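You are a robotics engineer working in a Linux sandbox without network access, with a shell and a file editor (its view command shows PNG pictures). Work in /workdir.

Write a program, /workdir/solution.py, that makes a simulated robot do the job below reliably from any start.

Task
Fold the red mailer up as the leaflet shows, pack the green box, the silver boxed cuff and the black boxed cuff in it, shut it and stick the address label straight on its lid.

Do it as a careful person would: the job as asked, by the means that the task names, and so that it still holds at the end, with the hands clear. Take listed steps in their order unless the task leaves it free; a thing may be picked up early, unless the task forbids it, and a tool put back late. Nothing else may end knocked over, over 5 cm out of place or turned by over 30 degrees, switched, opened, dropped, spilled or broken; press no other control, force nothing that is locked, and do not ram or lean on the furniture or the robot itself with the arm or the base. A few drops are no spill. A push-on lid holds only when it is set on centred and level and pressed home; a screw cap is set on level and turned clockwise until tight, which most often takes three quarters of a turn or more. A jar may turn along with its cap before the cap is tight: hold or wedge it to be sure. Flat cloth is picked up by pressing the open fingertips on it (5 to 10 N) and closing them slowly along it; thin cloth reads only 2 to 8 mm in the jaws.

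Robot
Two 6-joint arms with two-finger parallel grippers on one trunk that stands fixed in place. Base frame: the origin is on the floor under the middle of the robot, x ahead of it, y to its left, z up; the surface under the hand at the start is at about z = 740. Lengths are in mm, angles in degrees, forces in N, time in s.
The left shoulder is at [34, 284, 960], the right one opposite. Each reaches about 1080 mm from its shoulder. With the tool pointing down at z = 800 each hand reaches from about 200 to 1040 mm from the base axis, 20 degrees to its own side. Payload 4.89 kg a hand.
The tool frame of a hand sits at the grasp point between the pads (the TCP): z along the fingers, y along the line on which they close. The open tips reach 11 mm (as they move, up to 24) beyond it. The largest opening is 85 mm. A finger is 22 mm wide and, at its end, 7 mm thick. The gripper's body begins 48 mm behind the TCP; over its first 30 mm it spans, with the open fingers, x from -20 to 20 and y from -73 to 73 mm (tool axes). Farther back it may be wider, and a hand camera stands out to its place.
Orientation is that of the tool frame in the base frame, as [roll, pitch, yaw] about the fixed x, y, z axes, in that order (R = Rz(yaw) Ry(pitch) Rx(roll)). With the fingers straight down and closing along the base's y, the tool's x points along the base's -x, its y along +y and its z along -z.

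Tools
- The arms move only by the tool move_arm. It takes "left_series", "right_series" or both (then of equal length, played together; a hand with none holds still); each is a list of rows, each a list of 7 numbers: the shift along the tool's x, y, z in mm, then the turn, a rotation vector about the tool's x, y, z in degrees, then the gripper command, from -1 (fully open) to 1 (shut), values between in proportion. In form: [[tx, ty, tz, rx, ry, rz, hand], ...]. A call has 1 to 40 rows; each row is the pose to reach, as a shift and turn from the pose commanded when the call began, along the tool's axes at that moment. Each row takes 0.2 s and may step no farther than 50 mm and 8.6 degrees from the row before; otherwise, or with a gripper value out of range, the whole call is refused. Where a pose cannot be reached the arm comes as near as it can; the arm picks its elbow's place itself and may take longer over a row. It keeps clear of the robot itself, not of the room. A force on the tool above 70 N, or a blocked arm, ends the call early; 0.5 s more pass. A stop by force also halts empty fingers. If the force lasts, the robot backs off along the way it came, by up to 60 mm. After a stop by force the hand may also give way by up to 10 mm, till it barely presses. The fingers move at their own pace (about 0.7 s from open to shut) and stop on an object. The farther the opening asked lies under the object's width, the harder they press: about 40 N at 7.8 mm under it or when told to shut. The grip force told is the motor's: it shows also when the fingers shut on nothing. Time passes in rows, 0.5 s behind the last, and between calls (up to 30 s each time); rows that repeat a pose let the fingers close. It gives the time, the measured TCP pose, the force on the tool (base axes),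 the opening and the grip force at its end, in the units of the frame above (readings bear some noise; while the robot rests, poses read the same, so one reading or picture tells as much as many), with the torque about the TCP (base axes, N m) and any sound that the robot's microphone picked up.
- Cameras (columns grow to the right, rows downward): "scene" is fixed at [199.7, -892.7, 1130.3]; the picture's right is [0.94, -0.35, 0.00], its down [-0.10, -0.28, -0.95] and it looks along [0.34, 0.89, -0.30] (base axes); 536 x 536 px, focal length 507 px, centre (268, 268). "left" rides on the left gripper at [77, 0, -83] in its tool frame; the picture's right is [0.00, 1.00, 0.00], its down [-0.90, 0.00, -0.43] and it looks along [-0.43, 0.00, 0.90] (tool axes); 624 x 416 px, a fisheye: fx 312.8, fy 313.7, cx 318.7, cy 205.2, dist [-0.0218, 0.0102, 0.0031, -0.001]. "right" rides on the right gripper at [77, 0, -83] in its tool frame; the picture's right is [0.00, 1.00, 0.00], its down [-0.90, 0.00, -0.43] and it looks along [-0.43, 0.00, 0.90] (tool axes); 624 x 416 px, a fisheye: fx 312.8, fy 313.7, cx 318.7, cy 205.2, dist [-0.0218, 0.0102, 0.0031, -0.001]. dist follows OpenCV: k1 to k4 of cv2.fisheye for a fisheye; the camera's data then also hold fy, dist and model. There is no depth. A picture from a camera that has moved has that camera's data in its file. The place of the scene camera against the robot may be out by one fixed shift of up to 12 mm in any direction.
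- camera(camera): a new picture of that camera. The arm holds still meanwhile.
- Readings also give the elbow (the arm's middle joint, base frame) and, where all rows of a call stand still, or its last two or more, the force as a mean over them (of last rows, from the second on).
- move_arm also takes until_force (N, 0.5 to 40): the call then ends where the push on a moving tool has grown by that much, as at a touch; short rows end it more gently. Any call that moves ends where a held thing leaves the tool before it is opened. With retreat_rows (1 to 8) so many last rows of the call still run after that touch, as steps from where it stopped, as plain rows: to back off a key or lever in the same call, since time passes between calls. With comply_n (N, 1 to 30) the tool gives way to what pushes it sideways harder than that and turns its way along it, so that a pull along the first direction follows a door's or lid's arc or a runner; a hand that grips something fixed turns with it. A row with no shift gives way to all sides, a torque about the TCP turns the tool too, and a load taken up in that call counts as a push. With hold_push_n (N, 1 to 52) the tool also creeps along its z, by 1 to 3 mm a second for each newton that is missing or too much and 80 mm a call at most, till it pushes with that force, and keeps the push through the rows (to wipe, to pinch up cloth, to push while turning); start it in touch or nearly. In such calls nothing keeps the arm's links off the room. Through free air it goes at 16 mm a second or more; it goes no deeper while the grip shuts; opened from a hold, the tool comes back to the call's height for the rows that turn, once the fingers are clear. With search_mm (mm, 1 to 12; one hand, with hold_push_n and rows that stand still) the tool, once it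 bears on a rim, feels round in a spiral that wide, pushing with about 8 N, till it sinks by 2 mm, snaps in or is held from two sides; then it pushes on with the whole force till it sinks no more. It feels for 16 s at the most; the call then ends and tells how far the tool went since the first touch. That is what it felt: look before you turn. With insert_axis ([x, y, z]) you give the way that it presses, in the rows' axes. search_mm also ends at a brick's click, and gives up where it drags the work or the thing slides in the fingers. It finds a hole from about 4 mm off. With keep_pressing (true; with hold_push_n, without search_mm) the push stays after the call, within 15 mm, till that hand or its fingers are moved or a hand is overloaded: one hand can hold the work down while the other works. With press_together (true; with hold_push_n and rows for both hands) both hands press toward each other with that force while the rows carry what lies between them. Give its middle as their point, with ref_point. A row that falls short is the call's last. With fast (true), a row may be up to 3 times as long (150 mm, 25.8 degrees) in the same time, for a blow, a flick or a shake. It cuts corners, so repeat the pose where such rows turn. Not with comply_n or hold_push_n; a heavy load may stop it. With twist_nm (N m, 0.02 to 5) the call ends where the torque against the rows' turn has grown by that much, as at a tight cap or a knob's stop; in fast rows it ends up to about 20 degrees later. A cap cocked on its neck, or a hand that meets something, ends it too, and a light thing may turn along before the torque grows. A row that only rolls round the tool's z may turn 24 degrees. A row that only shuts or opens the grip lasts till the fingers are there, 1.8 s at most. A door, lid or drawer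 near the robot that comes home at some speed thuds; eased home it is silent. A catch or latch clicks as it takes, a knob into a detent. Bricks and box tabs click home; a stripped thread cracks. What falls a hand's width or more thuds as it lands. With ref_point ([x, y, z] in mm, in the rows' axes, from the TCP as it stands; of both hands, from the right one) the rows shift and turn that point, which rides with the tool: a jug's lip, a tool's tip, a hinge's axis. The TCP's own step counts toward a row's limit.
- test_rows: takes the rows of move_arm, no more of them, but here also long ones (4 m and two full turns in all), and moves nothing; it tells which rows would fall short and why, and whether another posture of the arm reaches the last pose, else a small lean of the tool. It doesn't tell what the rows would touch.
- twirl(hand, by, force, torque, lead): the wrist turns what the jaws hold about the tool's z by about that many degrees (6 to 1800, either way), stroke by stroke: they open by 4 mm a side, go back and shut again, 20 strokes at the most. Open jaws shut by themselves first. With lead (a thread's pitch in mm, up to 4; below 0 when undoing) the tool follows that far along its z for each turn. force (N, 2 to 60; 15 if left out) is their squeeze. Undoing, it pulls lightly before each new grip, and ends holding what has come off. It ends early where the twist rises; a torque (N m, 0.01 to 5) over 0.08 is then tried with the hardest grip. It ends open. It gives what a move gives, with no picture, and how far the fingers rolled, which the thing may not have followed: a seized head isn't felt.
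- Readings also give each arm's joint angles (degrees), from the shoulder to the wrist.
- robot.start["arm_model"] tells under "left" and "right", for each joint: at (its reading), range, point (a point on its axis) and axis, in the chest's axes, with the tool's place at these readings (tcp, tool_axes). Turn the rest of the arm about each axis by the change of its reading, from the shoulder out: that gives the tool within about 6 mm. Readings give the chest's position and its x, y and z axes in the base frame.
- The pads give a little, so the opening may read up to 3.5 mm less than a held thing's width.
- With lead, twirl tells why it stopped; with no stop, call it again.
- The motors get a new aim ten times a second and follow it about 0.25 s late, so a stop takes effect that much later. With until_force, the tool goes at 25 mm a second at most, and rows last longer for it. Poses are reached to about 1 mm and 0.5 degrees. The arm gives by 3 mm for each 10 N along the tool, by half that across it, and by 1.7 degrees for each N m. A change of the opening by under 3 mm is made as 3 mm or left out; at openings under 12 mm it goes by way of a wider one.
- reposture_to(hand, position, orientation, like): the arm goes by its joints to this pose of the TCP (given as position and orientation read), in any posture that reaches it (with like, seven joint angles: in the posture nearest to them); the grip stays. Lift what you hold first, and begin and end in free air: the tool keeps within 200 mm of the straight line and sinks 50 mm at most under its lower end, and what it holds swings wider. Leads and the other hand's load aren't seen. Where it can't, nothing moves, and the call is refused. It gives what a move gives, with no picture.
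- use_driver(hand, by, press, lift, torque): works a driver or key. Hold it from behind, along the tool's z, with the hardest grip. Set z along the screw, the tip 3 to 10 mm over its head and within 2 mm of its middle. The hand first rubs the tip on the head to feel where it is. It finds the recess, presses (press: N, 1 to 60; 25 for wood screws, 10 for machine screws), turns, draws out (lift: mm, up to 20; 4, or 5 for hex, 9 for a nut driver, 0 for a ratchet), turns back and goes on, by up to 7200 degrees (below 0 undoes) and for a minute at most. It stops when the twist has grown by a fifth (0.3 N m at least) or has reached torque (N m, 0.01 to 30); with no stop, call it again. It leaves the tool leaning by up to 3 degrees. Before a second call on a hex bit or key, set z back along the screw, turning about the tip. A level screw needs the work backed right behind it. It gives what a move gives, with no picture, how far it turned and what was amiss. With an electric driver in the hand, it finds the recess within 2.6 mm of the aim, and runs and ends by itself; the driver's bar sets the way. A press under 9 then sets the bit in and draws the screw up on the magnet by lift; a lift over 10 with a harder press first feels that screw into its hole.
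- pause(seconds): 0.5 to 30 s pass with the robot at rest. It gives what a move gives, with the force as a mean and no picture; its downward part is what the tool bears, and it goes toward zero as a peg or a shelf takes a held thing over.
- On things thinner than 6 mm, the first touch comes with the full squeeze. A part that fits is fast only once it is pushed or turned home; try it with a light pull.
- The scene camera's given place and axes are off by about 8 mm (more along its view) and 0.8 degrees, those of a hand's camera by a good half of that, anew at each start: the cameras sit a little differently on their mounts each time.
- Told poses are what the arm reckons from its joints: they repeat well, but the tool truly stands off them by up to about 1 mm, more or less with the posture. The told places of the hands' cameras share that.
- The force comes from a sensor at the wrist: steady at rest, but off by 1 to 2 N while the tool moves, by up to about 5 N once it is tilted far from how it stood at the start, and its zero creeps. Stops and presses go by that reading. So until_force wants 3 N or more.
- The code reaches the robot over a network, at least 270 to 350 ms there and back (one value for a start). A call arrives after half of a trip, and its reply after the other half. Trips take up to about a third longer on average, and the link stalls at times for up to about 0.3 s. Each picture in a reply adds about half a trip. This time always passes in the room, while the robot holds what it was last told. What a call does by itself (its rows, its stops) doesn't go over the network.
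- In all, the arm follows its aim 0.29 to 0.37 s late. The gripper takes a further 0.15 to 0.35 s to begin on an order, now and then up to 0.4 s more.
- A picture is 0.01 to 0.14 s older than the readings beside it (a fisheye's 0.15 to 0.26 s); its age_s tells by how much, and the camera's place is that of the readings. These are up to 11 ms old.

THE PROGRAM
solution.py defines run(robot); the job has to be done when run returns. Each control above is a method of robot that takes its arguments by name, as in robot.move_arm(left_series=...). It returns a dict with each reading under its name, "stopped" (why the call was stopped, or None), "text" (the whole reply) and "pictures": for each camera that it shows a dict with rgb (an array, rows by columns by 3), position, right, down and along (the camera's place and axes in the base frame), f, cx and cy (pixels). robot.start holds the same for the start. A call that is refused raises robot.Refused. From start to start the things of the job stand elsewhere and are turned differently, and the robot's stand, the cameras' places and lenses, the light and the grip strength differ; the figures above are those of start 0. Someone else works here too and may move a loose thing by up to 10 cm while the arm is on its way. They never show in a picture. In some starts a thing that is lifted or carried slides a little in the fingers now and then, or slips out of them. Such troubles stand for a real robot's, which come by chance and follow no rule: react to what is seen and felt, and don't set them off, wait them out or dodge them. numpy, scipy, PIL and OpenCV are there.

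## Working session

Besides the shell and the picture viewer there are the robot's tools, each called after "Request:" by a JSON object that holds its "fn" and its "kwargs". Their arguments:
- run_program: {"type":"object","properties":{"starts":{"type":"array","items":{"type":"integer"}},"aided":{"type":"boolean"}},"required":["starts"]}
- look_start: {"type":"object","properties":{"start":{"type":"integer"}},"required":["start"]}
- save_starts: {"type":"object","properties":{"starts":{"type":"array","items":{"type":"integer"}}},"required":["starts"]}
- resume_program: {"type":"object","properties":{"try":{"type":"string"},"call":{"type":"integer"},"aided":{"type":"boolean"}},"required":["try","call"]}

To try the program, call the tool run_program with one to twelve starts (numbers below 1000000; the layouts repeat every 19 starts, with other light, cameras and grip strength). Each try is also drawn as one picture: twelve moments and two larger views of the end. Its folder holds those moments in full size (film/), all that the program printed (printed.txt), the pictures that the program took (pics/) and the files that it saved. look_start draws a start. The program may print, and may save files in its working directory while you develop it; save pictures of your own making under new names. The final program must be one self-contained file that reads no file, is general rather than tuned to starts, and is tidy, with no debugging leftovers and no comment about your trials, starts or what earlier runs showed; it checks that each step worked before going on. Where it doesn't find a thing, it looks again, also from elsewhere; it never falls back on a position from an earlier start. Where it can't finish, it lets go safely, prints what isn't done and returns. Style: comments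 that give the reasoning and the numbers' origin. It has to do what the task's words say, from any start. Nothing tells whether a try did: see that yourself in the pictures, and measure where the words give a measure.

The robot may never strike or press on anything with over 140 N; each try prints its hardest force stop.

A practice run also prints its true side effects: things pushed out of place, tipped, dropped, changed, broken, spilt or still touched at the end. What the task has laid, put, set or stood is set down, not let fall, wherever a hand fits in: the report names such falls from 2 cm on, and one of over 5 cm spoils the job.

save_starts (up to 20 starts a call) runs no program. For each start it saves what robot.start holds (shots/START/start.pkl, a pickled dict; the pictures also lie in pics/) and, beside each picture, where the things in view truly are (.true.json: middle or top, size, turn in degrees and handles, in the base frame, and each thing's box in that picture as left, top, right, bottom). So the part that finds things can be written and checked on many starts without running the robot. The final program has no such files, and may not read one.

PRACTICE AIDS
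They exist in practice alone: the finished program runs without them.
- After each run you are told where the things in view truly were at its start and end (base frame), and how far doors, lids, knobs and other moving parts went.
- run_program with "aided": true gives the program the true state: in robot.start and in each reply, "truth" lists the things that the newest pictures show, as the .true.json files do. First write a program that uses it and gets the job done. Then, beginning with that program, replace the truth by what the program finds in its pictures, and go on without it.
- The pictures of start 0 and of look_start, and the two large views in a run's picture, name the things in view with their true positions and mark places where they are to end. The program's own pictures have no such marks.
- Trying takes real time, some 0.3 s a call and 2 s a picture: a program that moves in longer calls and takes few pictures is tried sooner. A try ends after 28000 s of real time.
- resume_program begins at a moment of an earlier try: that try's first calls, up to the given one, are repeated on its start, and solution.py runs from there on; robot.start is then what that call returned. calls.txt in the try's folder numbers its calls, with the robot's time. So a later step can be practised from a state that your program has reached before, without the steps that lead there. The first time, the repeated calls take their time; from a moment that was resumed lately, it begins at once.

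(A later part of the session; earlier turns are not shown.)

Request:
{"fn": "run_program", "kwargs": {"starts": [1,20,4,5,10,15], "aided": true}}

```text
start 1: the program ran to its end; ended at 37 s after 26 calls; force stops 0; side effects: po mailer is still touched; picture: runs/030_start1/film.png
truly, at the start (base frame, mm): red mailer middle [424.0, 39.0, 741.0], turned -77.0 degrees; green box middle [359.0, 463.0, 751.0], turned -70.0 degrees; red mailer inside top [428.0, 40.0, 743.0], turned -77.0 degrees; boxed cuff middle [636.0, -336.0, 774.0], turned 158.0 degrees; boxed cuff middle [782.0, -178.0, 774.0], turned 49.0 degrees; address label middle [703.0, 359.0, 815.0], turned -117.0 degrees; red mailer right back ear middle [558.0, -73.0, 741.0], turned to 0.0 degrees (shut 90.0, open 0.0); red mailer right lid wing middle [659.0, -41.0, 741.0], turned to 0.0 degrees (shut 90.0, open 0.0); red mailer right inner wall middle [478.0, -192.0, 741.0], turned to 0.0 degrees (shut 90.0, open 0.0); red mailer left lid wing middle [599.0, 216.0, 741.0], turned to 0.0 degrees (shut 90.0, open 0.0); red mailer left back ear middle [494.0, 200.0, 741.0], turned to 0.0 degrees (shut 90.0, open 0.0); red mailer right wall top middle [469.0, -151.0, 741.0], turned to 0.0 degrees (shut 90.0, open 0.0); label feeder middle [732.0, 344.0, 777.0], turned -117.0 degrees; red mailer right outer wall middle [459.0, -110.0, 741.0], turned to -0.0 degrees (shut 90.0, open 0.0); red mailer left inner wall middle [370.0, 271.0, 741.0], turned to 0.0 degrees (shut 90.0, open 0.0); red mailer left wall top middle [380.0, 230.0, 741.0], turned to 0.0 degrees (shut 90.0, open 0.0)
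truly, at the end (base frame, mm): red mailer middle [425.0, 40.0, 741.0], turned -77.0 degrees; green box middle [359.0, 463.0, 751.0], turned -70.0 degrees; red mailer inside top [429.0, 41.0, 743.0], turned -77.0 degrees; boxed cuff middle [636.0, -336.0, 774.0], turned 158.0 degrees; boxed cuff middle [782.0, -178.0, 774.0], turned 49.0 degrees; address label middle [703.0, 359.0, 815.0], turned -117.0 degrees; red mailer left back ear middle [499.0, 181.0, 770.0], turned to 69.3 degrees (shut 90.0, open 0.0); red mailer back wall middle [528.0, 64.0, 741.0], turned to 0.0 degrees (shut 90.0, open 0.0); red mailer right back ear middle [558.0, -73.0, 741.0], turned to 0.0 degrees (shut 90.0, open 0.0); red mailer right outer wall middle [459.0, -109.0, 741.0], turned to 0.0 degrees (shut 90.0, open 0.0); red mailer left outer wall middle [390.0, 189.0, 742.0], turned to 0.0 degrees (shut 90.0, open 0.0); red mailer left lid wing middle [600.0, 216.0, 742.0], turned to 0.0 degrees (shut 90.0, open 0.0); red mailer left wall top middle [380.0, 230.0, 742.0], turned to -0.0 degrees (shut 90.0, open 0.0); red mailer right wall top middle [469.0, -151.0, 742.0], turned to -0.0 degrees (shut 90.0, open 0.0); red mailer left inner wall middle [371.0, 272.0, 742.0], turned to -0.0 degrees (shut 90.0, open 0.0); red mailer front wall middle [322.0, 16.0, 742.0], turned to -0.0 degrees (shut 90.0, open 0.0)
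truly, parts that move: red mailer right back ear turns from 90 (shut) to 0 (open) degrees: 0 at the start, 0 to 0 on the way, 0 at the end; red mailer right lid wing turns from 90 (shut) to 0 (open) degrees: 0 at the start, 0 to 0 on the way, 0 at the end; red mailer right inner wall turns from 90 (shut) to 0 (open) degrees: 0 at the start, 0 to 0 on the way, -0 at the end; red mailer left lid wing turns from 90 (shut) to 0 (open) degrees: 0 at the start, 0 to 0 on the way, 0 at the end; red mailer left back ear turns from 90 (shut) to 0 (open) degrees: 0 at the start, 0 to 132.7 on the way, 69.3 at the end; red mailer right wall top turns from 90 (shut) to 0 (open) degrees: 0 at the start, 0 to 0 on the way, -0 at the end; red mailer right outer wall turns from 90 (shut) to 0 (open) degrees: -0 at the start, -0 to -0 on the way, 0 at the end; red mailer left inner wall turns from 90 (shut) to 0 (open) degrees: 0 at the start, 0 to 0 on the way, -0 at the end
start | ([424.0, 39.0, 741.0], -77.0, 0)  | F [0. 0. 0.] [0. 0. 0.]
   rub z0 1.0 d -1 [100.4 171.7   0.8] [-1.4  5.3 -0.5]
rubbed | ([425.0, 40.0, 741.0], -77.0, 0) lbe=44 | F [-1.8  5.3  3.4] [-3.4 -3.1 19.5]
back | ([425.0, 40.0, 741.0], -77.0, 0) lbe=18 | F [-0.3 -1.6 -1.9] [-3.8 -3.1 20.2]
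under | ([425.0, 40.0, 741.0], -77.0, 0) lbe=36 | F [-0.8 -0.2 -2.4] [-3.5 -2.4 19.5]
max | ([425.0, 40.0, 741.0], -77.0, 0) lbe=89 | F [-0.9  0.7 -1.6] [-3.6 -2.4 19.7]
rest | ([425.0, 40.0, 741.0], -77.0, 0) lbe=45 | F [-0.3 -1.  -1.6] [-3.3 -2.8 20.1]
max | ([425.0, 40.0, 741.0], -77.0, 0) lbe=133 | F [ 0.2  0.1 -0.9] [-3.5 -2.3 19.8]
rest | ([425.0, 40.0, 741.0], -77.0, 0) lbe=69 | F [ 0.  -0.8 -1.6] [-3.1 -2.8 19.9]

start 20: the program ran to its end; ended at 38 s after 27 calls; force stops 0; side effects: po mailer is still touched; picture: runs/030_start20/film.png
truly, at the start (base frame, mm): red mailer middle [424.0, 39.0, 741.0], turned -77.0 degrees; green box middle [359.0, 463.0, 751.0], turned -70.0 degrees; red mailer inside top [428.0, 40.0, 743.0], turned -77.0 degrees; boxed cuff middle [636.0, -336.0, 774.0], turned 158.0 degrees; boxed cuff middle [782.0, -178.0, 774.0], turned 49.0 degrees; address label middle [703.0, 359.0, 815.0], turned -117.0 degrees; red mailer left back ear middle [494.0, 200.0, 741.0], turned to 0.0 degrees (shut 90.0, open 0.0); red mailer left lid wing middle [599.0, 216.0, 741.0], turned to 0.0 degrees (shut 90.0, open 0.0); red mailer right inner wall middle [478.0, -192.0, 741.0], turned to 0.0 degrees (shut 90.0, open 0.0); red mailer right back ear middle [558.0, -73.0, 741.0], turned to 0.0 degrees (shut 90.0, open 0.0); red mailer right lid wing middle [659.0, -41.0, 741.0], turned to 0.0 degrees (shut 90.0, open 0.0); red mailer left outer wall middle [389.0, 188.0, 741.0], turned to -0.0 degrees (shut 90.0, open 0.0); red mailer left wall top middle [380.0, 230.0, 741.0], turned to 0.0 degrees (shut 90.0, open 0.0); red mailer right wall top middle [469.0, -151.0, 741.0], turned to 0.0 degrees (shut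 90.0, open 0.0); red mailer left inner wall middle [370.0, 271.0, 741.0], turned to 0.0 degrees (shut 90.0, open 0.0); red mailer right outer wall middle [459.0, -110.0, 741.0], turned to -0.0 degrees (shut 90.0, open 0.0)
truly, at the end (base frame, mm): red mailer middle [425.0, 39.0, 741.0], turned -77.0 degrees; green box middle [359.0, 463.0, 751.0], turned -70.0 degrees; red mailer inside top [428.0, 40.0, 743.0], turned -77.0 degrees; boxed cuff middle [636.0, -336.0, 774.0], turned 158.0 degrees; boxed cuff middle [782.0, -178.0, 774.0], turned 49.0 degrees; address label middle [703.0, 359.0, 815.0], turned -117.0 degrees; red mailer left back ear middle [499.0, 181.0, 770.0], turned to 69.7 degrees (shut 90.0, open 0.0); red mailer back wall middle [528.0, 64.0, 741.0], turned to 0.0 degrees (shut 90.0, open 0.0); red mailer right back ear middle [558.0, -73.0, 742.0], turned to 0.0 degrees (shut 90.0, open 0.0); red mailer right outer wall middle [459.0, -110.0, 741.0], turned to 0.0 degrees (shut 90.0, open 0.0); red mailer left outer wall middle [390.0, 188.0, 742.0], turned to 0.0 degrees (shut 90.0, open 0.0); red mailer left lid wing middle [600.0, 216.0, 742.0], turned to 0.0 degrees (shut 90.0, open 0.0); red mailer left wall top middle [380.0, 230.0, 742.0], turned to -0.0 degrees (shut 90.0, open 0.0); red mailer right wall top middle [469.0, -151.0, 742.0], turned to -0.0 degrees (shut 90.0, open 0.0); red mailer left inner wall middle [370.0, 271.0, 742.0], turned to -0.0 degrees (shut 90.0, open 0.0); red mailer front wall middle [322.0, 15.0, 742.0], turned to -0.0 degrees (shut 90.0, open 0.0)
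truly, parts that move: red mailer left back ear turns from 90 (shut) to 0 (open) degrees: 0 at the start, 0 to 132.5 on the way, 69.7 at the end; red mailer left lid wing turns from 90 (shut) to 0 (open) degrees: 0 at the start, 0 to 0 on the way, 0 at the end; red mailer right inner wall turns from 90 (shut) to 0 (open) degrees: 0 at the start, 0 to 0 on the way, -0 at the end; red mailer right back ear turns from 90 (shut) to 0 (open) degrees: 0 at the start, 0 to 0 on the way, 0 at the end; red mailer right lid wing turns from 90 (shut) to 0 (open) degrees: 0 at the start, 0 to 0 on the way, 0 at the end; red mailer left outer wall turns from 90 (shut) to 0 (open) degrees: -0 at the start, -0 to -0 on the way, 0 at the end; red mailer left wall top turns from 90 (shut) to 0 (open) degrees: 0 at the start, 0 to 0 on the way, -0 at the end; red mailer right wall top turns from 90 (shut) to 0 (open) degrees: 0 at the start, 0 to 0 on the way, -0 at the end
start | ([424.0, 39.0, 741.0], -77.0, 0)  | F [0. 0. 0.] [0. 0. 0.]
   rub z0 0.2 d 0 [100.7 172.2   0.3] [-0.4  4.4 -0.2]
rubbed | ([424.0, 39.0, 741.0], -77.0, 0) lbe=44 | F [-1.7  6.1  3.8] [-4.2 -4.  19.8]
back | ([424.0, 39.0, 741.0], -77.0, 0) lbe=19 | F [ 0.9  0.3 -0.4] [-4.2 -4.3 20.8]
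under | ([424.0, 39.0, 741.0], -77.0, 0) lbe=36 | F [ 0.9  1.5 -0.9] [-4.4 -3.2 19.6]
max | ([424.0, 39.0, 741.0], -77.0, 0) lbe=90 | F [ 1.   2.2 -0.4] [-3.8 -3.5 19.9]
rest | ([424.0, 39.0, 741.0], -77.0, 0) lbe=45 | F [ 0.7  0.2 -0.3] [-3.9 -3.5 19.9]
max | ([425.0, 39.0, 741.0], -77.0, 0) lbe=132 | F [ 0.1  2.1 -0.3] [-3.9 -3.1 19.8]
rest | ([425.0, 39.0, 741.0], -77.0, 0) lbe=70 | F [ 1.   0.1 -0.5] [-4.  -3.8 20.4]

start 4: the program ran to its end; ended at 41 s after 28 calls; force stops 0; side effects: po mailer is still touched; picture: runs/030_start4/film.png
truly, at the start (base frame, mm): red mailer middle [432.0, 6.0, 741.0], turned -76.0 degrees; green box middle [434.0, 392.0, 751.0], turned -104.0 degrees; red mailer inside top [436.0, 7.0, 743.0], turned -76.0 degrees; boxed cuff middle [599.0, -200.0, 774.0], turned -14.0 degrees; boxed cuff middle [664.0, -333.0, 774.0], turned -27.0 degrees; address label middle [649.0, 400.0, 815.0], turned -108.0 degrees; red mailer right back ear middle [567.0, -106.0, 741.0], turned to 0.0 degrees (shut 90.0, open 0.0); red mailer right lid wing middle [668.0, -72.0, 742.0], turned to 0.0 degrees (shut 90.0, open 0.0); label feeder middle [680.0, 390.0, 777.0], turned -108.0 degrees; red mailer right wall top middle [479.0, -185.0, 741.0], turned to 0.0 degrees (shut 90.0, open 0.0); red mailer right inner wall middle [489.0, -226.0, 741.0], turned to 0.0 degrees (shut 90.0, open 0.0); red mailer right outer wall middle [469.0, -143.0, 741.0], turned to -0.0 degrees (shut 90.0, open 0.0); red mailer left lid wing middle [605.0, 184.0, 742.0], turned to 0.0 degrees (shut 90.0, open 0.0); red mailer back wall middle [535.0, 31.0, 741.0], turned to 0.0 degrees (shut 90.0, open 0.0); red mailer lid middle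 [636.0, 56.0, 742.0], turned to 0.0 degrees (shut 90.0, open 0.0); red mailer left back ear middle [500.0, 167.0, 741.0], turned to 0.0 degrees (shut 90.0, open 0.0)
truly, at the end (base frame, mm): red mailer middle [433.0, 6.0, 741.0], turned -76.0 degrees; green box middle [434.0, 392.0, 751.0], turned -104.0 degrees; red mailer inside top [436.0, 7.0, 743.0], turned -76.0 degrees; boxed cuff middle [599.0, -200.0, 774.0], turned -14.0 degrees; boxed cuff middle [664.0, -333.0, 774.0], turned -27.0 degrees; address label middle [649.0, 400.0, 815.0], turned -108.0 degrees; red mailer left back ear middle [506.0, 147.0, 770.0], turned to 71.3 degrees (shut 90.0, open 0.0); red mailer back wall middle [536.0, 31.0, 741.0], turned to 0.0 degrees (shut 90.0, open 0.0); red mailer right back ear middle [568.0, -106.0, 742.0], turned to 0.0 degrees (shut 90.0, open 0.0); red mailer right outer wall middle [469.0, -143.0, 741.0], turned to 0.0 degrees (shut 90.0, open 0.0); red mailer left outer wall middle [396.0, 154.0, 742.0], turned to 0.0 degrees (shut 90.0, open 0.0); red mailer left lid wing middle [606.0, 184.0, 742.0], turned to 0.0 degrees (shut 90.0, open 0.0); red mailer left wall top middle [386.0, 196.0, 742.0], turned to -0.0 degrees (shut 90.0, open 0.0); red mailer right wall top middle [479.0, -184.0, 742.0], turned to -0.0 degrees (shut 90.0, open 0.0); red mailer left inner wall middle [376.0, 237.0, 742.0], turned to -0.0 degrees (shut 90.0, open 0.0); red mailer front wall middle [330.0, -19.0, 742.0], turned to -0.0 degrees (shut 90.0, open 0.0)
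truly, parts that move: red mailer right back ear turns from 90 (shut) to 0 (open) degrees: 0 at the start, 0 to 0 on the way, 0 at the end; red mailer right lid wing turns from 90 (shut) to 0 (open) degrees: 0 at the start, 0 to 0 on the way, -0 at the end; red mailer right wall top turns from 90 (shut) to 0 (open) degrees: 0 at the start, 0 to 0 on the way, -0 at the end; red mailer right inner wall turns from 90 (shut) to 0 (open) degrees: 0 at the start, 0 to 0 on the way, -0 at the end; red mailer right outer wall turns from 90 (shut) to 0 (open) degrees: -0 at the start, -0 to -0 on the way, 0 at the end; red mailer left lid wing turns from 90 (shut) to 0 (open) degrees: 0 at the start, 0 to 0 on the way, 0 at the end; red mailer back wall turns from 90 (shut) to 0 (open) degrees: 0 at the start, 0 to 0 on the way, 0 at the end; red mailer lid turns from 90 (shut) to 0 (open) degrees: 0 at the start, 0 to 0 on the way, -0 at the end
start | ([432.0, 6.0, 741.0], -76.0, 0)  | F [0. 0. 0.] [0. 0. 0.]
   rub z0 0.8 d 1 [100.  170.5   0.4] [-0.7  5.3  0.3]
rubbed | ([432.0, 6.0, 741.0], -76.0, 0) lbe=44 | F [0.  5.  2.9] [-5.  -3.4 20.4]
back | ([432.0, 6.0, 741.0], -76.0, 0) lbe=19 | F [-0.4 -0.3  0.5] [-4.8 -3.5 21. ]
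under | ([432.0, 6.0, 741.0], -76.0, 0) lbe=36 | F [0.4 0.  0.4] [-4.5 -2.5 20.6]
max | ([432.0, 6.0, 741.0], -76.0, 0) lbe=88 | F [0.3 1.2 0.8] [-4.7 -2.9 20.5]
rest | ([432.0, 6.0, 741.0], -76.0, 0) lbe=45 | F [ 0.2 -0.9  0.4] [-4.4 -3.1 20.8]
max | ([433.0, 6.0, 741.0], -76.0, 0) lbe=131 | F [ 0.7 -0.1  1.7] [-4.4 -3.  20.4]
rest | ([433.0, 6.0, 741.0], -76.0, 0) lbe=71 | F [ 0.9 -1.1  0.6] [-4.8 -3.2 21.1]

start 5: the program ran to its end; ended at 40 s after 27 calls; force stops 0; side effects: po mailer is still touched; picture: runs/030_start5/film.png
truly, at the start (base frame, mm): red mailer middle [513.0, 19.0, 741.0], turned -84.0 degrees; green box middle [587.0, 360.0, 751.0], turned -177.0 degrees; red mailer inside top [517.0, 20.0, 743.0], turned -84.0 degrees; boxed cuff middle [721.0, -211.0, 774.0], turned 14.0 degrees; boxed cuff middle [587.0, -350.0, 774.0], turned 19.0 degrees; address label middle [763.0, 298.0, 815.0], turned -88.0 degrees; label feeder middle [796.0, 299.0, 777.0], turned -88.0 degrees; red mailer right inner wall middle [539.0, -217.0, 741.0], turned to 0.0 degrees (shut 90.0, open 0.0); red mailer left lid wing middle [709.0, 173.0, 741.0], turned to 0.0 degrees (shut 90.0, open 0.0); red mailer right wall top middle [534.0, -175.0, 741.0], turned to 0.0 degrees (shut 90.0, open 0.0); red mailer right outer wall middle [530.0, -133.0, 741.0], turned to -0.0 degrees (shut 90.0, open 0.0); red mailer left back ear middle [603.0, 170.0, 741.0], turned to 0.0 degrees (shut 90.0, open 0.0); red mailer right back ear middle [632.0, -109.0, 741.0], turned to 0.0 degrees (shut 90.0, open 0.0); red mailer right front ear middle [424.0, -131.0, 741.0], turned to -0.0 degrees (shut 90.0, open 0.0); red mailer left inner wall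 middle [488.0, 256.0, 741.0], turned to 0.0 degrees (shut 90.0, open 0.0); red mailer left wall top middle [493.0, 214.0, 741.0], turned to 0.0 degrees (shut 90.0, open 0.0)
truly, at the end (base frame, mm): red mailer middle [514.0, 20.0, 741.0], turned -84.0 degrees; green box middle [587.0, 360.0, 751.0], turned -177.0 degrees; red mailer inside top [518.0, 20.0, 743.0], turned -84.0 degrees; boxed cuff middle [721.0, -211.0, 774.0], turned 14.0 degrees; boxed cuff middle [587.0, -350.0, 774.0], turned 19.0 degrees; address label middle [763.0, 298.0, 815.0], turned -88.0 degrees; red mailer left back ear middle [606.0, 150.0, 770.0], turned to 69.6 degrees (shut 90.0, open 0.0); red mailer back wall middle [620.0, 31.0, 741.0], turned to 0.0 degrees (shut 90.0, open 0.0); red mailer right back ear middle [633.0, -109.0, 742.0], turned to 0.0 degrees (shut 90.0, open 0.0); red mailer right outer wall middle [530.0, -133.0, 741.0], turned to 0.0 degrees (shut 90.0, open 0.0); red mailer left outer wall middle [498.0, 172.0, 742.0], turned to 0.0 degrees (shut 90.0, open 0.0); red mailer left lid wing middle [710.0, 173.0, 742.0], turned to 0.0 degrees (shut 90.0, open 0.0); red mailer left wall top middle [494.0, 214.0, 742.0], turned to 0.0 degrees (shut 90.0, open 0.0); red mailer right wall top middle [535.0, -175.0, 742.0], turned to -0.0 degrees (shut 90.0, open 0.0); red mailer left inner wall middle [489.0, 256.0, 742.0], turned to -0.0 degrees (shut 90.0, open 0.0); red mailer front wall middle [409.0, 8.0, 742.0], turned to 0.0 degrees (shut 90.0, open 0.0)
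truly, parts that move: red mailer right inner wall turns from 90 (shut) to 0 (open) degrees: 0 at the start, 0 to 0 on the way, -0 at the end; red mailer left lid wing turns from 90 (shut) to 0 (open) degrees: 0 at the start, 0 to 0 on the way, 0 at the end; red mailer right wall top turns from 90 (shut) to 0 (open) degrees: 0 at the start, 0 to 0 on the way, -0 at the end; red mailer right outer wall turns from 90 (shut) to 0 (open) degrees: -0 at the start, -0 to -0 on the way, 0 at the end; red mailer left back ear turns from 90 (shut) to 0 (open) degrees: 0 at the start, 0 to 131.3 on the way, 69.6 at the end; red mailer right back ear turns from 90 (shut) to 0 (open) degrees: 0 at the start, 0 to 0 on the way, 0 at the end; red mailer right front ear turns from 90 (shut) to 0 (open) degrees: -0 at the start, -0 to -0 on the way, 0 at the end; red mailer left inner wall turns from 90 (shut) to 0 (open) degrees: 0 at the start, 0 to 0 on the way, -0 at the end
start | ([513.0, 19.0, 741.0], -84.0, 0)  | F [0. 0. 0.] [0. 0. 0.]
   rub z0 0.1 d 0 [101.  171.8   0.8] [0.8 5.5 0.5]
rubbed | ([514.0, 20.0, 741.0], -84.0, 0) lbe=45 | F [0.8 5.5 4.2] [-4.1 -3.  18.5]
back | ([514.0, 20.0, 741.0], -84.0, 0) lbe=19 | F [-1.   0.7  0.4] [-4.1 -3.1 19.4]
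under | ([514.0, 20.0, 741.0], -84.0, 0) lbe=36 | F [-0.7  1.6 -0.2] [-4.4 -2.7 19.1]
max | ([514.0, 20.0, 741.0], -84.0, 0) lbe=89 | F [-1.9  0.6  0.1] [-4.  -2.8 19.1]
rest | ([514.0, 20.0, 741.0], -84.0, 0) lbe=44 | F [-0.7  0.4  1.1] [-4.2 -3.1 18.9]
max | ([514.0, 20.0, 741.0], -84.0, 0) lbe=131 | F [-0.3  1.5  1.3] [-4.1 -2.4 19.3]
rest | ([514.0, 20.0, 741.0], -84.0, 0) lbe=70 | F [-1.  -0.1  1. ] [-4.1 -2.6 19.1]

start 10: the program ran to its end; ended at 40 s after 27 calls; force stops 0; side effects: po mailer is still touched; picture: runs/030_start10/film.png
truly, at the start (base frame, mm): red mailer middle [361.0, 38.0, 741.0], turned -86.0 degrees; green box middle [432.0, 396.0, 751.0], turned 25.0 degrees; red mailer inside top [365.0, 38.0, 743.0], turned -86.0 degrees; boxed cuff middle [677.0, -226.0, 774.0], turned -75.0 degrees; boxed cuff middle [404.0, -318.0, 774.0], turned -76.0 degrees; address label middle [588.0, 347.0, 815.0], turned -97.0 degrees; label feeder middle [621.0, 343.0, 777.0], turned -97.0 degrees; red mailer left lid wing middle [561.0, 185.0, 741.0], turned to 0.0 degrees (shut 90.0, open 0.0); red mailer right lid wing middle [581.0, -78.0, 741.0], turned to 0.0 degrees (shut 90.0, open 0.0); red mailer right back ear middle [476.0, -94.0, 741.0], turned to 0.0 degrees (shut 90.0, open 0.0); red mailer left back ear middle [454.0, 185.0, 741.0], turned to 0.0 degrees (shut 90.0, open 0.0); red mailer right inner wall middle [379.0, -200.0, 741.0], turned to 0.0 degrees (shut 90.0, open 0.0); red mailer right wall top middle [375.0, -158.0, 741.0], turned to 0.0 degrees (shut 90.0, open 0.0); red mailer right outer wall middle [372.0, -115.0, 741.0], turned to -0.0 degrees (shut 90.0, open 0.0); red mailer left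 inner wall middle [343.0, 275.0, 741.0], turned to 0.0 degrees (shut 90.0, open 0.0); red mailer left wall top middle [346.0, 233.0, 741.0], turned to 0.0 degrees (shut 90.0, open 0.0)
truly, at the end (base frame, mm): red mailer middle [361.0, 38.0, 741.0], turned -86.0 degrees; green box middle [432.0, 396.0, 751.0], turned 25.0 degrees; red mailer inside top [365.0, 38.0, 743.0], turned -86.0 degrees; boxed cuff middle [677.0, -226.0, 774.0], turned -75.0 degrees; boxed cuff middle [404.0, -318.0, 774.0], turned -76.0 degrees; address label middle [588.0, 347.0, 815.0], turned -97.0 degrees; red mailer left back ear middle [456.0, 166.0, 770.0], turned to 69.0 degrees (shut 90.0, open 0.0); red mailer back wall middle [467.0, 46.0, 741.0], turned to 0.0 degrees (shut 90.0, open 0.0); red mailer right back ear middle [476.0, -94.0, 741.0], turned to 0.0 degrees (shut 90.0, open 0.0); red mailer right outer wall middle [372.0, -115.0, 741.0], turned to 0.0 degrees (shut 90.0, open 0.0); red mailer left outer wall middle [349.0, 190.0, 742.0], turned to 0.0 degrees (shut 90.0, open 0.0); red mailer left lid wing middle [561.0, 185.0, 742.0], turned to 0.0 degrees (shut 90.0, open 0.0); red mailer left wall top middle [346.0, 233.0, 742.0], turned to -0.0 degrees (shut 90.0, open 0.0); red mailer right wall top middle [376.0, -158.0, 742.0], turned to -0.0 degrees (shut 90.0, open 0.0); red mailer left inner wall middle [343.0, 275.0, 742.0], turned to -0.0 degrees (shut 90.0, open 0.0); red mailer front wall middle [255.0, 30.0, 742.0], turned to -0.0 degrees (shut 90.0, open 0.0)
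truly, parts that move: red mailer left lid wing turns from 90 (shut) to 0 (open) degrees: 0 at the start, 0 to 0 on the way, 0 at the end; red mailer right lid wing turns from 90 (shut) to 0 (open) degrees: 0 at the start, 0 to 0 on the way, 0 at the end; red mailer right back ear turns from 90 (shut) to 0 (open) degrees: 0 at the start, 0 to 0 on the way, 0 at the end; red mailer left back ear turns from 90 (shut) to 0 (open) degrees: 0 at the start, 0 to 131.3 on the way, 69 at the end; red mailer right inner wall turns from 90 (shut) to 0 (open) degrees: 0 at the start, 0 to 0 on the way, -0 at the end; red mailer right wall top turns from 90 (shut) to 0 (open) degrees: 0 at the start, 0 to 0 on the way, -0 at the end; red mailer right outer wall turns from 90 (shut) to 0 (open) degrees: -0 at the start, -0 to -0 on the way, 0 at the end; red mailer left inner wall turns from 90 (shut) to 0 (open) degrees: 0 at the start, 0 to 0 on the way, -0 at the end
start | ([361.0, 38.0, 741.0], -86.0, 0)  | F [0. 0. 0.] [0. 0. 0.]
   rub z0 0.0 d 0 [100.4 171.4   1. ] [ 0.1  7.  -0.2]
rubbed | ([361.0, 38.0, 741.0], -86.0, 0) lbe=44 | F [-0.1  6.5  3.8] [-3.7 -2.7 19.1]
back | ([361.0, 38.0, 741.0], -86.0, 0) lbe=18 | F [0.7 1.1 0.6] [-3.5 -3.  18.9]
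under | ([361.0, 38.0, 741.0], -86.0, 0) lbe=36 | F [0.2 2.6 0.1] [-3.7 -2.4 18.7]
max | ([361.0, 38.0, 741.0], -86.0, 0) lbe=90 | F [-0.5  2.7  1. ] [-3.4 -2.5 18.8]
rest | ([361.0, 38.0, 741.0], -86.0, 0) lbe=45 | F [0.2 1.2 0.9] [-3.4 -2.4 18.6]
max | ([361.0, 38.0, 741.0], -86.0, 0) lbe=131 | F [1.  2.2 1.6] [-3.4 -2.4 19.1]
rest | ([361.0, 38.0, 741.0], -86.0, 0) lbe=69 | F [0.2 1.1 0.8] [-3.3 -2.3 19.2]

start 15: the program ran to its end; ended at 38 s after 26 calls; force stops 0; side effects: po mailer is still touched; picture: runs/030_start15/film.png
truly, at the start (base frame, mm): red mailer middle [425.0, 14.0, 741.0], turned -80.0 degrees; green box middle [415.0, 380.0, 751.0], turned -72.0 degrees; red mailer inside top [429.0, 14.0, 743.0], turned -80.0 degrees; boxed cuff middle [688.0, -419.0, 774.0], turned 96.0 degrees; boxed cuff middle [712.0, -228.0, 774.0], turned -120.0 degrees; address label middle [648.0, 276.0, 815.0], turned -69.0 degrees; label feeder middle [679.0, 288.0, 777.0], turned -69.0 degrees; red mailer left lid wing middle [609.0, 181.0, 741.0], turned to 0.0 degrees (shut 90.0, open 0.0); red mailer left back ear middle [503.0, 170.0, 741.0], turned to 0.0 degrees (shut 90.0, open 0.0); red mailer lid middle [632.0, 51.0, 741.0], turned to -0.0 degrees (shut 90.0, open 0.0); red mailer tuck flap middle [732.0, 69.0, 741.0], turned to -0.0 degrees (shut 90.0, open 0.0); red mailer back wall middle [530.0, 33.0, 741.0], turned to -0.0 degrees (shut 90.0, open 0.0); red mailer left outer wall middle [398.0, 164.0, 741.0], turned to -0.0 degrees (shut 90.0, open 0.0); red mailer left wall top middle [390.0, 206.0, 741.0], turned to 0.0 degrees (shut 90.0, open 0.0); red mailer left inner wall middle [383.0, 248.0, 741.0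], turned to 0.0 degrees (shut 90.0, open 0.0); red mailer right inner wall middle [468.0, -221.0, 741.0], turned to 0.0 degrees (shut 90.0, open 0.0)
truly, at the end (base frame, mm): red mailer middle [426.0, 14.0, 741.0], turned -80.0 degrees; green box middle [415.0, 380.0, 751.0], turned -72.0 degrees; red mailer inside top [430.0, 14.0, 743.0], turned -80.0 degrees; boxed cuff middle [688.0, -419.0, 774.0], turned 96.0 degrees; boxed cuff middle [712.0, -228.0, 774.0], turned -120.0 degrees; address label middle [648.0, 276.0, 815.0], turned -69.0 degrees; red mailer left back ear middle [507.0, 151.0, 770.0], turned to 70.0 degrees (shut 90.0, open 0.0); red mailer back wall middle [530.0, 33.0, 741.0], turned to 0.0 degrees (shut 90.0, open 0.0); red mailer right back ear middle [554.0, -106.0, 742.0], turned to 0.0 degrees (shut 90.0, open 0.0); red mailer right outer wall middle [453.0, -137.0, 742.0], turned to 0.0 degrees (shut 90.0, open 0.0); red mailer left outer wall middle [399.0, 164.0, 742.0], turned to 0.0 degrees (shut 90.0, open 0.0); red mailer left lid wing middle [610.0, 181.0, 742.0], turned to 0.0 degrees (shut 90.0, open 0.0); red mailer left wall top middle [391.0, 207.0, 742.0], turned to -0.0 degrees (shut 90.0, open 0.0); red mailer right wall top middle [461.0, -179.0, 742.0], turned to -0.0 degrees (shut 90.0, open 0.0); red mailer left inner wall middle [384.0, 248.0, 742.0], turned to -0.0 degrees (shut 90.0, open 0.0); red mailer front wall middle [322.0, -5.0, 742.0], turned to -0.0 degrees (shut 90.0, open 0.0)
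truly, parts that move: red mailer left lid wing turns from 90 (shut) to 0 (open) degrees: 0 at the start, 0 to 0 on the way, 0 at the end; red mailer left back ear turns from 90 (shut) to 0 (open) degrees: 0 at the start, 0 to 132.3 on the way, 70 at the end; red mailer lid turns from 90 (shut) to 0 (open) degrees: -0 at the start, -0 to -0 on the way, 0 at the end; red mailer tuck flap turns from 90 (shut) to 0 (open) degrees: -0 at the start, -0 to -0 on the way, -0 at the end; red mailer back wall turns from 90 (shut) to 0 (open) degrees: -0 at the start, -0 to -0 on the way, 0 at the end; red mailer left outer wall turns from 90 (shut) to 0 (open) degrees: -0 at the start, -0 to -0 on the way, 0 at the end; red mailer left wall top turns from 90 (shut) to 0 (open) degrees: 0 at the start, 0 to 0 on the way, -0 at the end; red mailer left inner wall turns from 90 (shut) to 0 (open) degrees: 0 at the start, 0 to 0 on the way, -0 at the end
start | ([425.0, 14.0, 741.0], -80.0, 0)  | F [0. 0. 0.] [0. 0. 0.]
   rub z0 0.3 d -1 [ 99.9 171.8   0.2] [-0.5  4.7  1.1]
rubbed | ([426.0, 14.0, 741.0], -80.0, 0) lbe=44 | F [-0.6  4.9  2.9] [-3.9 -3.2 20.4]
back | ([426.0, 14.0, 741.0], -80.0, 0) lbe=18 | F [0.1 3.  0.4] [-3.7 -3.2 20.6]
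under | ([426.0, 14.0, 741.0], -80.0, 0) lbe=37 | F [-0.3  4.  -0.1] [-4.4 -2.8 20.4]
max | ([426.0, 14.0, 741.0], -80.0, 0) lbe=91 | F [-0.1  4.5 -0.6] [-4.  -2.9 20.4]
rest | ([426.0, 14.0, 741.0], -80.0, 0) lbe=45 | F [-0.5  2.5  0.4] [-3.9 -3.2 20.4]
max | ([426.0, 14.0, 741.0], -80.0, 0) lbe=132 | F [-0.2  4.   0.7] [-3.8 -3.2 20. ]
rest | ([426.0, 14.0, 741.0], -80.0, 0) lbe=70 | F [0.  2.3 0.2] [-3.7 -2.9 20.3]
```

```bash
cd /workdir; for d in runs/03[0-5]*; do echo $d $(stat -c %y $d/calls.txt $d/solution.py $d/printed.txt| cut -c12-19) $(tail -1 $d/calls.txt); done
```

```text
runs/030_start1 00:00:00 20:37:14 20:38:16 26 36.8 s camera
runs/030_start10 00:00:00 20:36:59 20:38:05 27 39.6 s camera
runs/030_start15 00:00:00 20:37:00 20:38:03 26 37.6 s camera
runs/030_start20 00:00:00 20:37:14 20:38:15 27 37.2 s camera
runs/030_start4 00:00:00 20:36:59 20:38:04 28 40.6 s camera
runs/030_start5 00:00:00 20:37:00 20:38:03 27 40.1 s camera
```

```bash
cd /workdir && ls && wc -l dev/*.py && cat dev/lib.py
```

```text
dev
pics
runs
shots
solution.py
start0
tmp
   26 dev/base0.py
   27 dev/cam.py
  113 dev/job.py
   29 dev/kin.py
   62 dev/lib.py
   16 dev/rep.py
  213 dev/sim.py
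   11 dev/tile.py
   20 dev/top.py
  517 total
import numpy as np, cv2, pickle, json
from scipy.spatial.transform import Rotation as Rot
np.set_printoptions(precision=1,suppress=True,linewidth=200)
def rpy(o): return Rot.from_euler('xyz', o, degrees=True).as_matrix()
def rot(axis, deg):
    a=np.array(axis,float); return Rot.from_rotvec(a/np.linalg.norm(a)*np.radians(deg)).as_matrix()
X,Y,Z=np.eye(3)
DOWN=np.diag([-1.,1.,-1.])
def V(*a): return np.array(a,float)
def frame(z,y):
    z=np.array(z,float); z/=np.linalg.norm(z); y=np.array(y,float); y=y-z*(y@z); y/=np.linalg.norm(y)
    return np.column_stack([np.cross(y,z),y,z])
def gcmd(gap): return float(np.clip(1-2*gap/85,-1,1))
class Arms:
    def __init__(s,robot):
        s.r=robot; s.last=robot.start; s.cmd={}; s.gap={}
        for h in ('left','right'):
            s.cmd[h]=s.pose(h); g=s.last[h+'_finger_gap']; s.gap[h]=0 if g<4 else min(85,g)
    def pose(s,h): return np.array(s.last[h+'_position'],float), rpy(s.last[h+'_orientation'])
    def force(s,h): return np.array(s.last[h+'_force'],float)
    def play(s,step=40,turn=8,**kw):
        W={h:kw.pop(h) for h in ('left','right') if h in kw}
        n=max(len(w) for w in W.values())
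        cur={h:(*s.cmd[h],s.gap[h]) for h in W}; rows={h:[] for h in W}
        for i in range(n):
            nxt={}; m=1
            for h in W:
                w=W[h][min(i,len(W[h])-1)]; w=tuple(w)+(None,)*(3-len(w))
                nxt[h]=tuple(c if v is None else v for c,v in zip(cur[h],w))
                m=max(m,np.ceil(np.linalg.norm(nxt[h][0]-cur[h][0])/step-1e-6),np.ceil(np.degrees(Rot.from_matrix(cur[h][1].T@nxt[h][1]).magnitude())/turn-1e-6))
            for h in W:
                (p0,R0,g0),(p1,R1,g1)=cur[h],nxt[h]; rv=Rot.from_matrix(R0.T@R1).as_rotvec()
                for k in range(1,int(m)+1):
                    rows[h].append((p0+(p1-p0)*k/m,R0@Rot.from_rotvec(rv*k/m).as_matrix(),g0+(g1-g0)*k/m))
            cur=nxt
        N=len(next(iter(rows.values())))
        for a in range(0,N,40):
            args={}
            for h in W:
                p0,R0=s.cmd[h]
                args[h+'_series']=[[*map(float,R0.T@(p-p0)),*map(float,Rot.from_matrix(R0.T@R).as_rotvec(degrees=True)),gcmd(g)] for p,R,g in rows[h][a:a+40]]
            s.last=s.r.move_arm(**args,**kw)
            for h in W:
                p,R,g=rows[h][a:a+40][-1]; s.gap[h]=g
                s.cmd[h]=s.pose(h) if s.last['stopped'] or 'hold_push_n' in kw else (p,R)
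            if s.last['stopped']:
                if 'as much as was asked' not in s.last['stopped']: raise RuntimeError(s.last['stopped'])
                break
        return s.last
    def go(s,h,p=None,R=None,g=None,**kw):
        return s.play(**{h:[(None if p is None else np.array(p,float),R,g)]},**kw)
    def truth(s,cams=('scene',)):
        T={}
        for c in cams:
            for t in s.r.camera(camera=c).get('truth',[]): T[t['name'].replace('red mailer ','')]=t
        return T
    def show(s,tag='',cams=('scene',)):
        T=s.truth(cams); m=T.get('red mailer')
        ab=lambda n:''.join(w[0] for w in n.split())
        print(tag,'|',m and (m['centre'],m['yaw'],m['tilt']),' '.join(f"{ab(n)}={t['now']:.0f}" for n,t in sorted(T.items()) if 'now' in t and abs(t['now'])>.5),'| F',s.force('left'),s.force('right'))
        return T
def tipz(gap): return 11-44+np.sqrt(57.5**2-(37-(85.4-gap)/2)**2)
```

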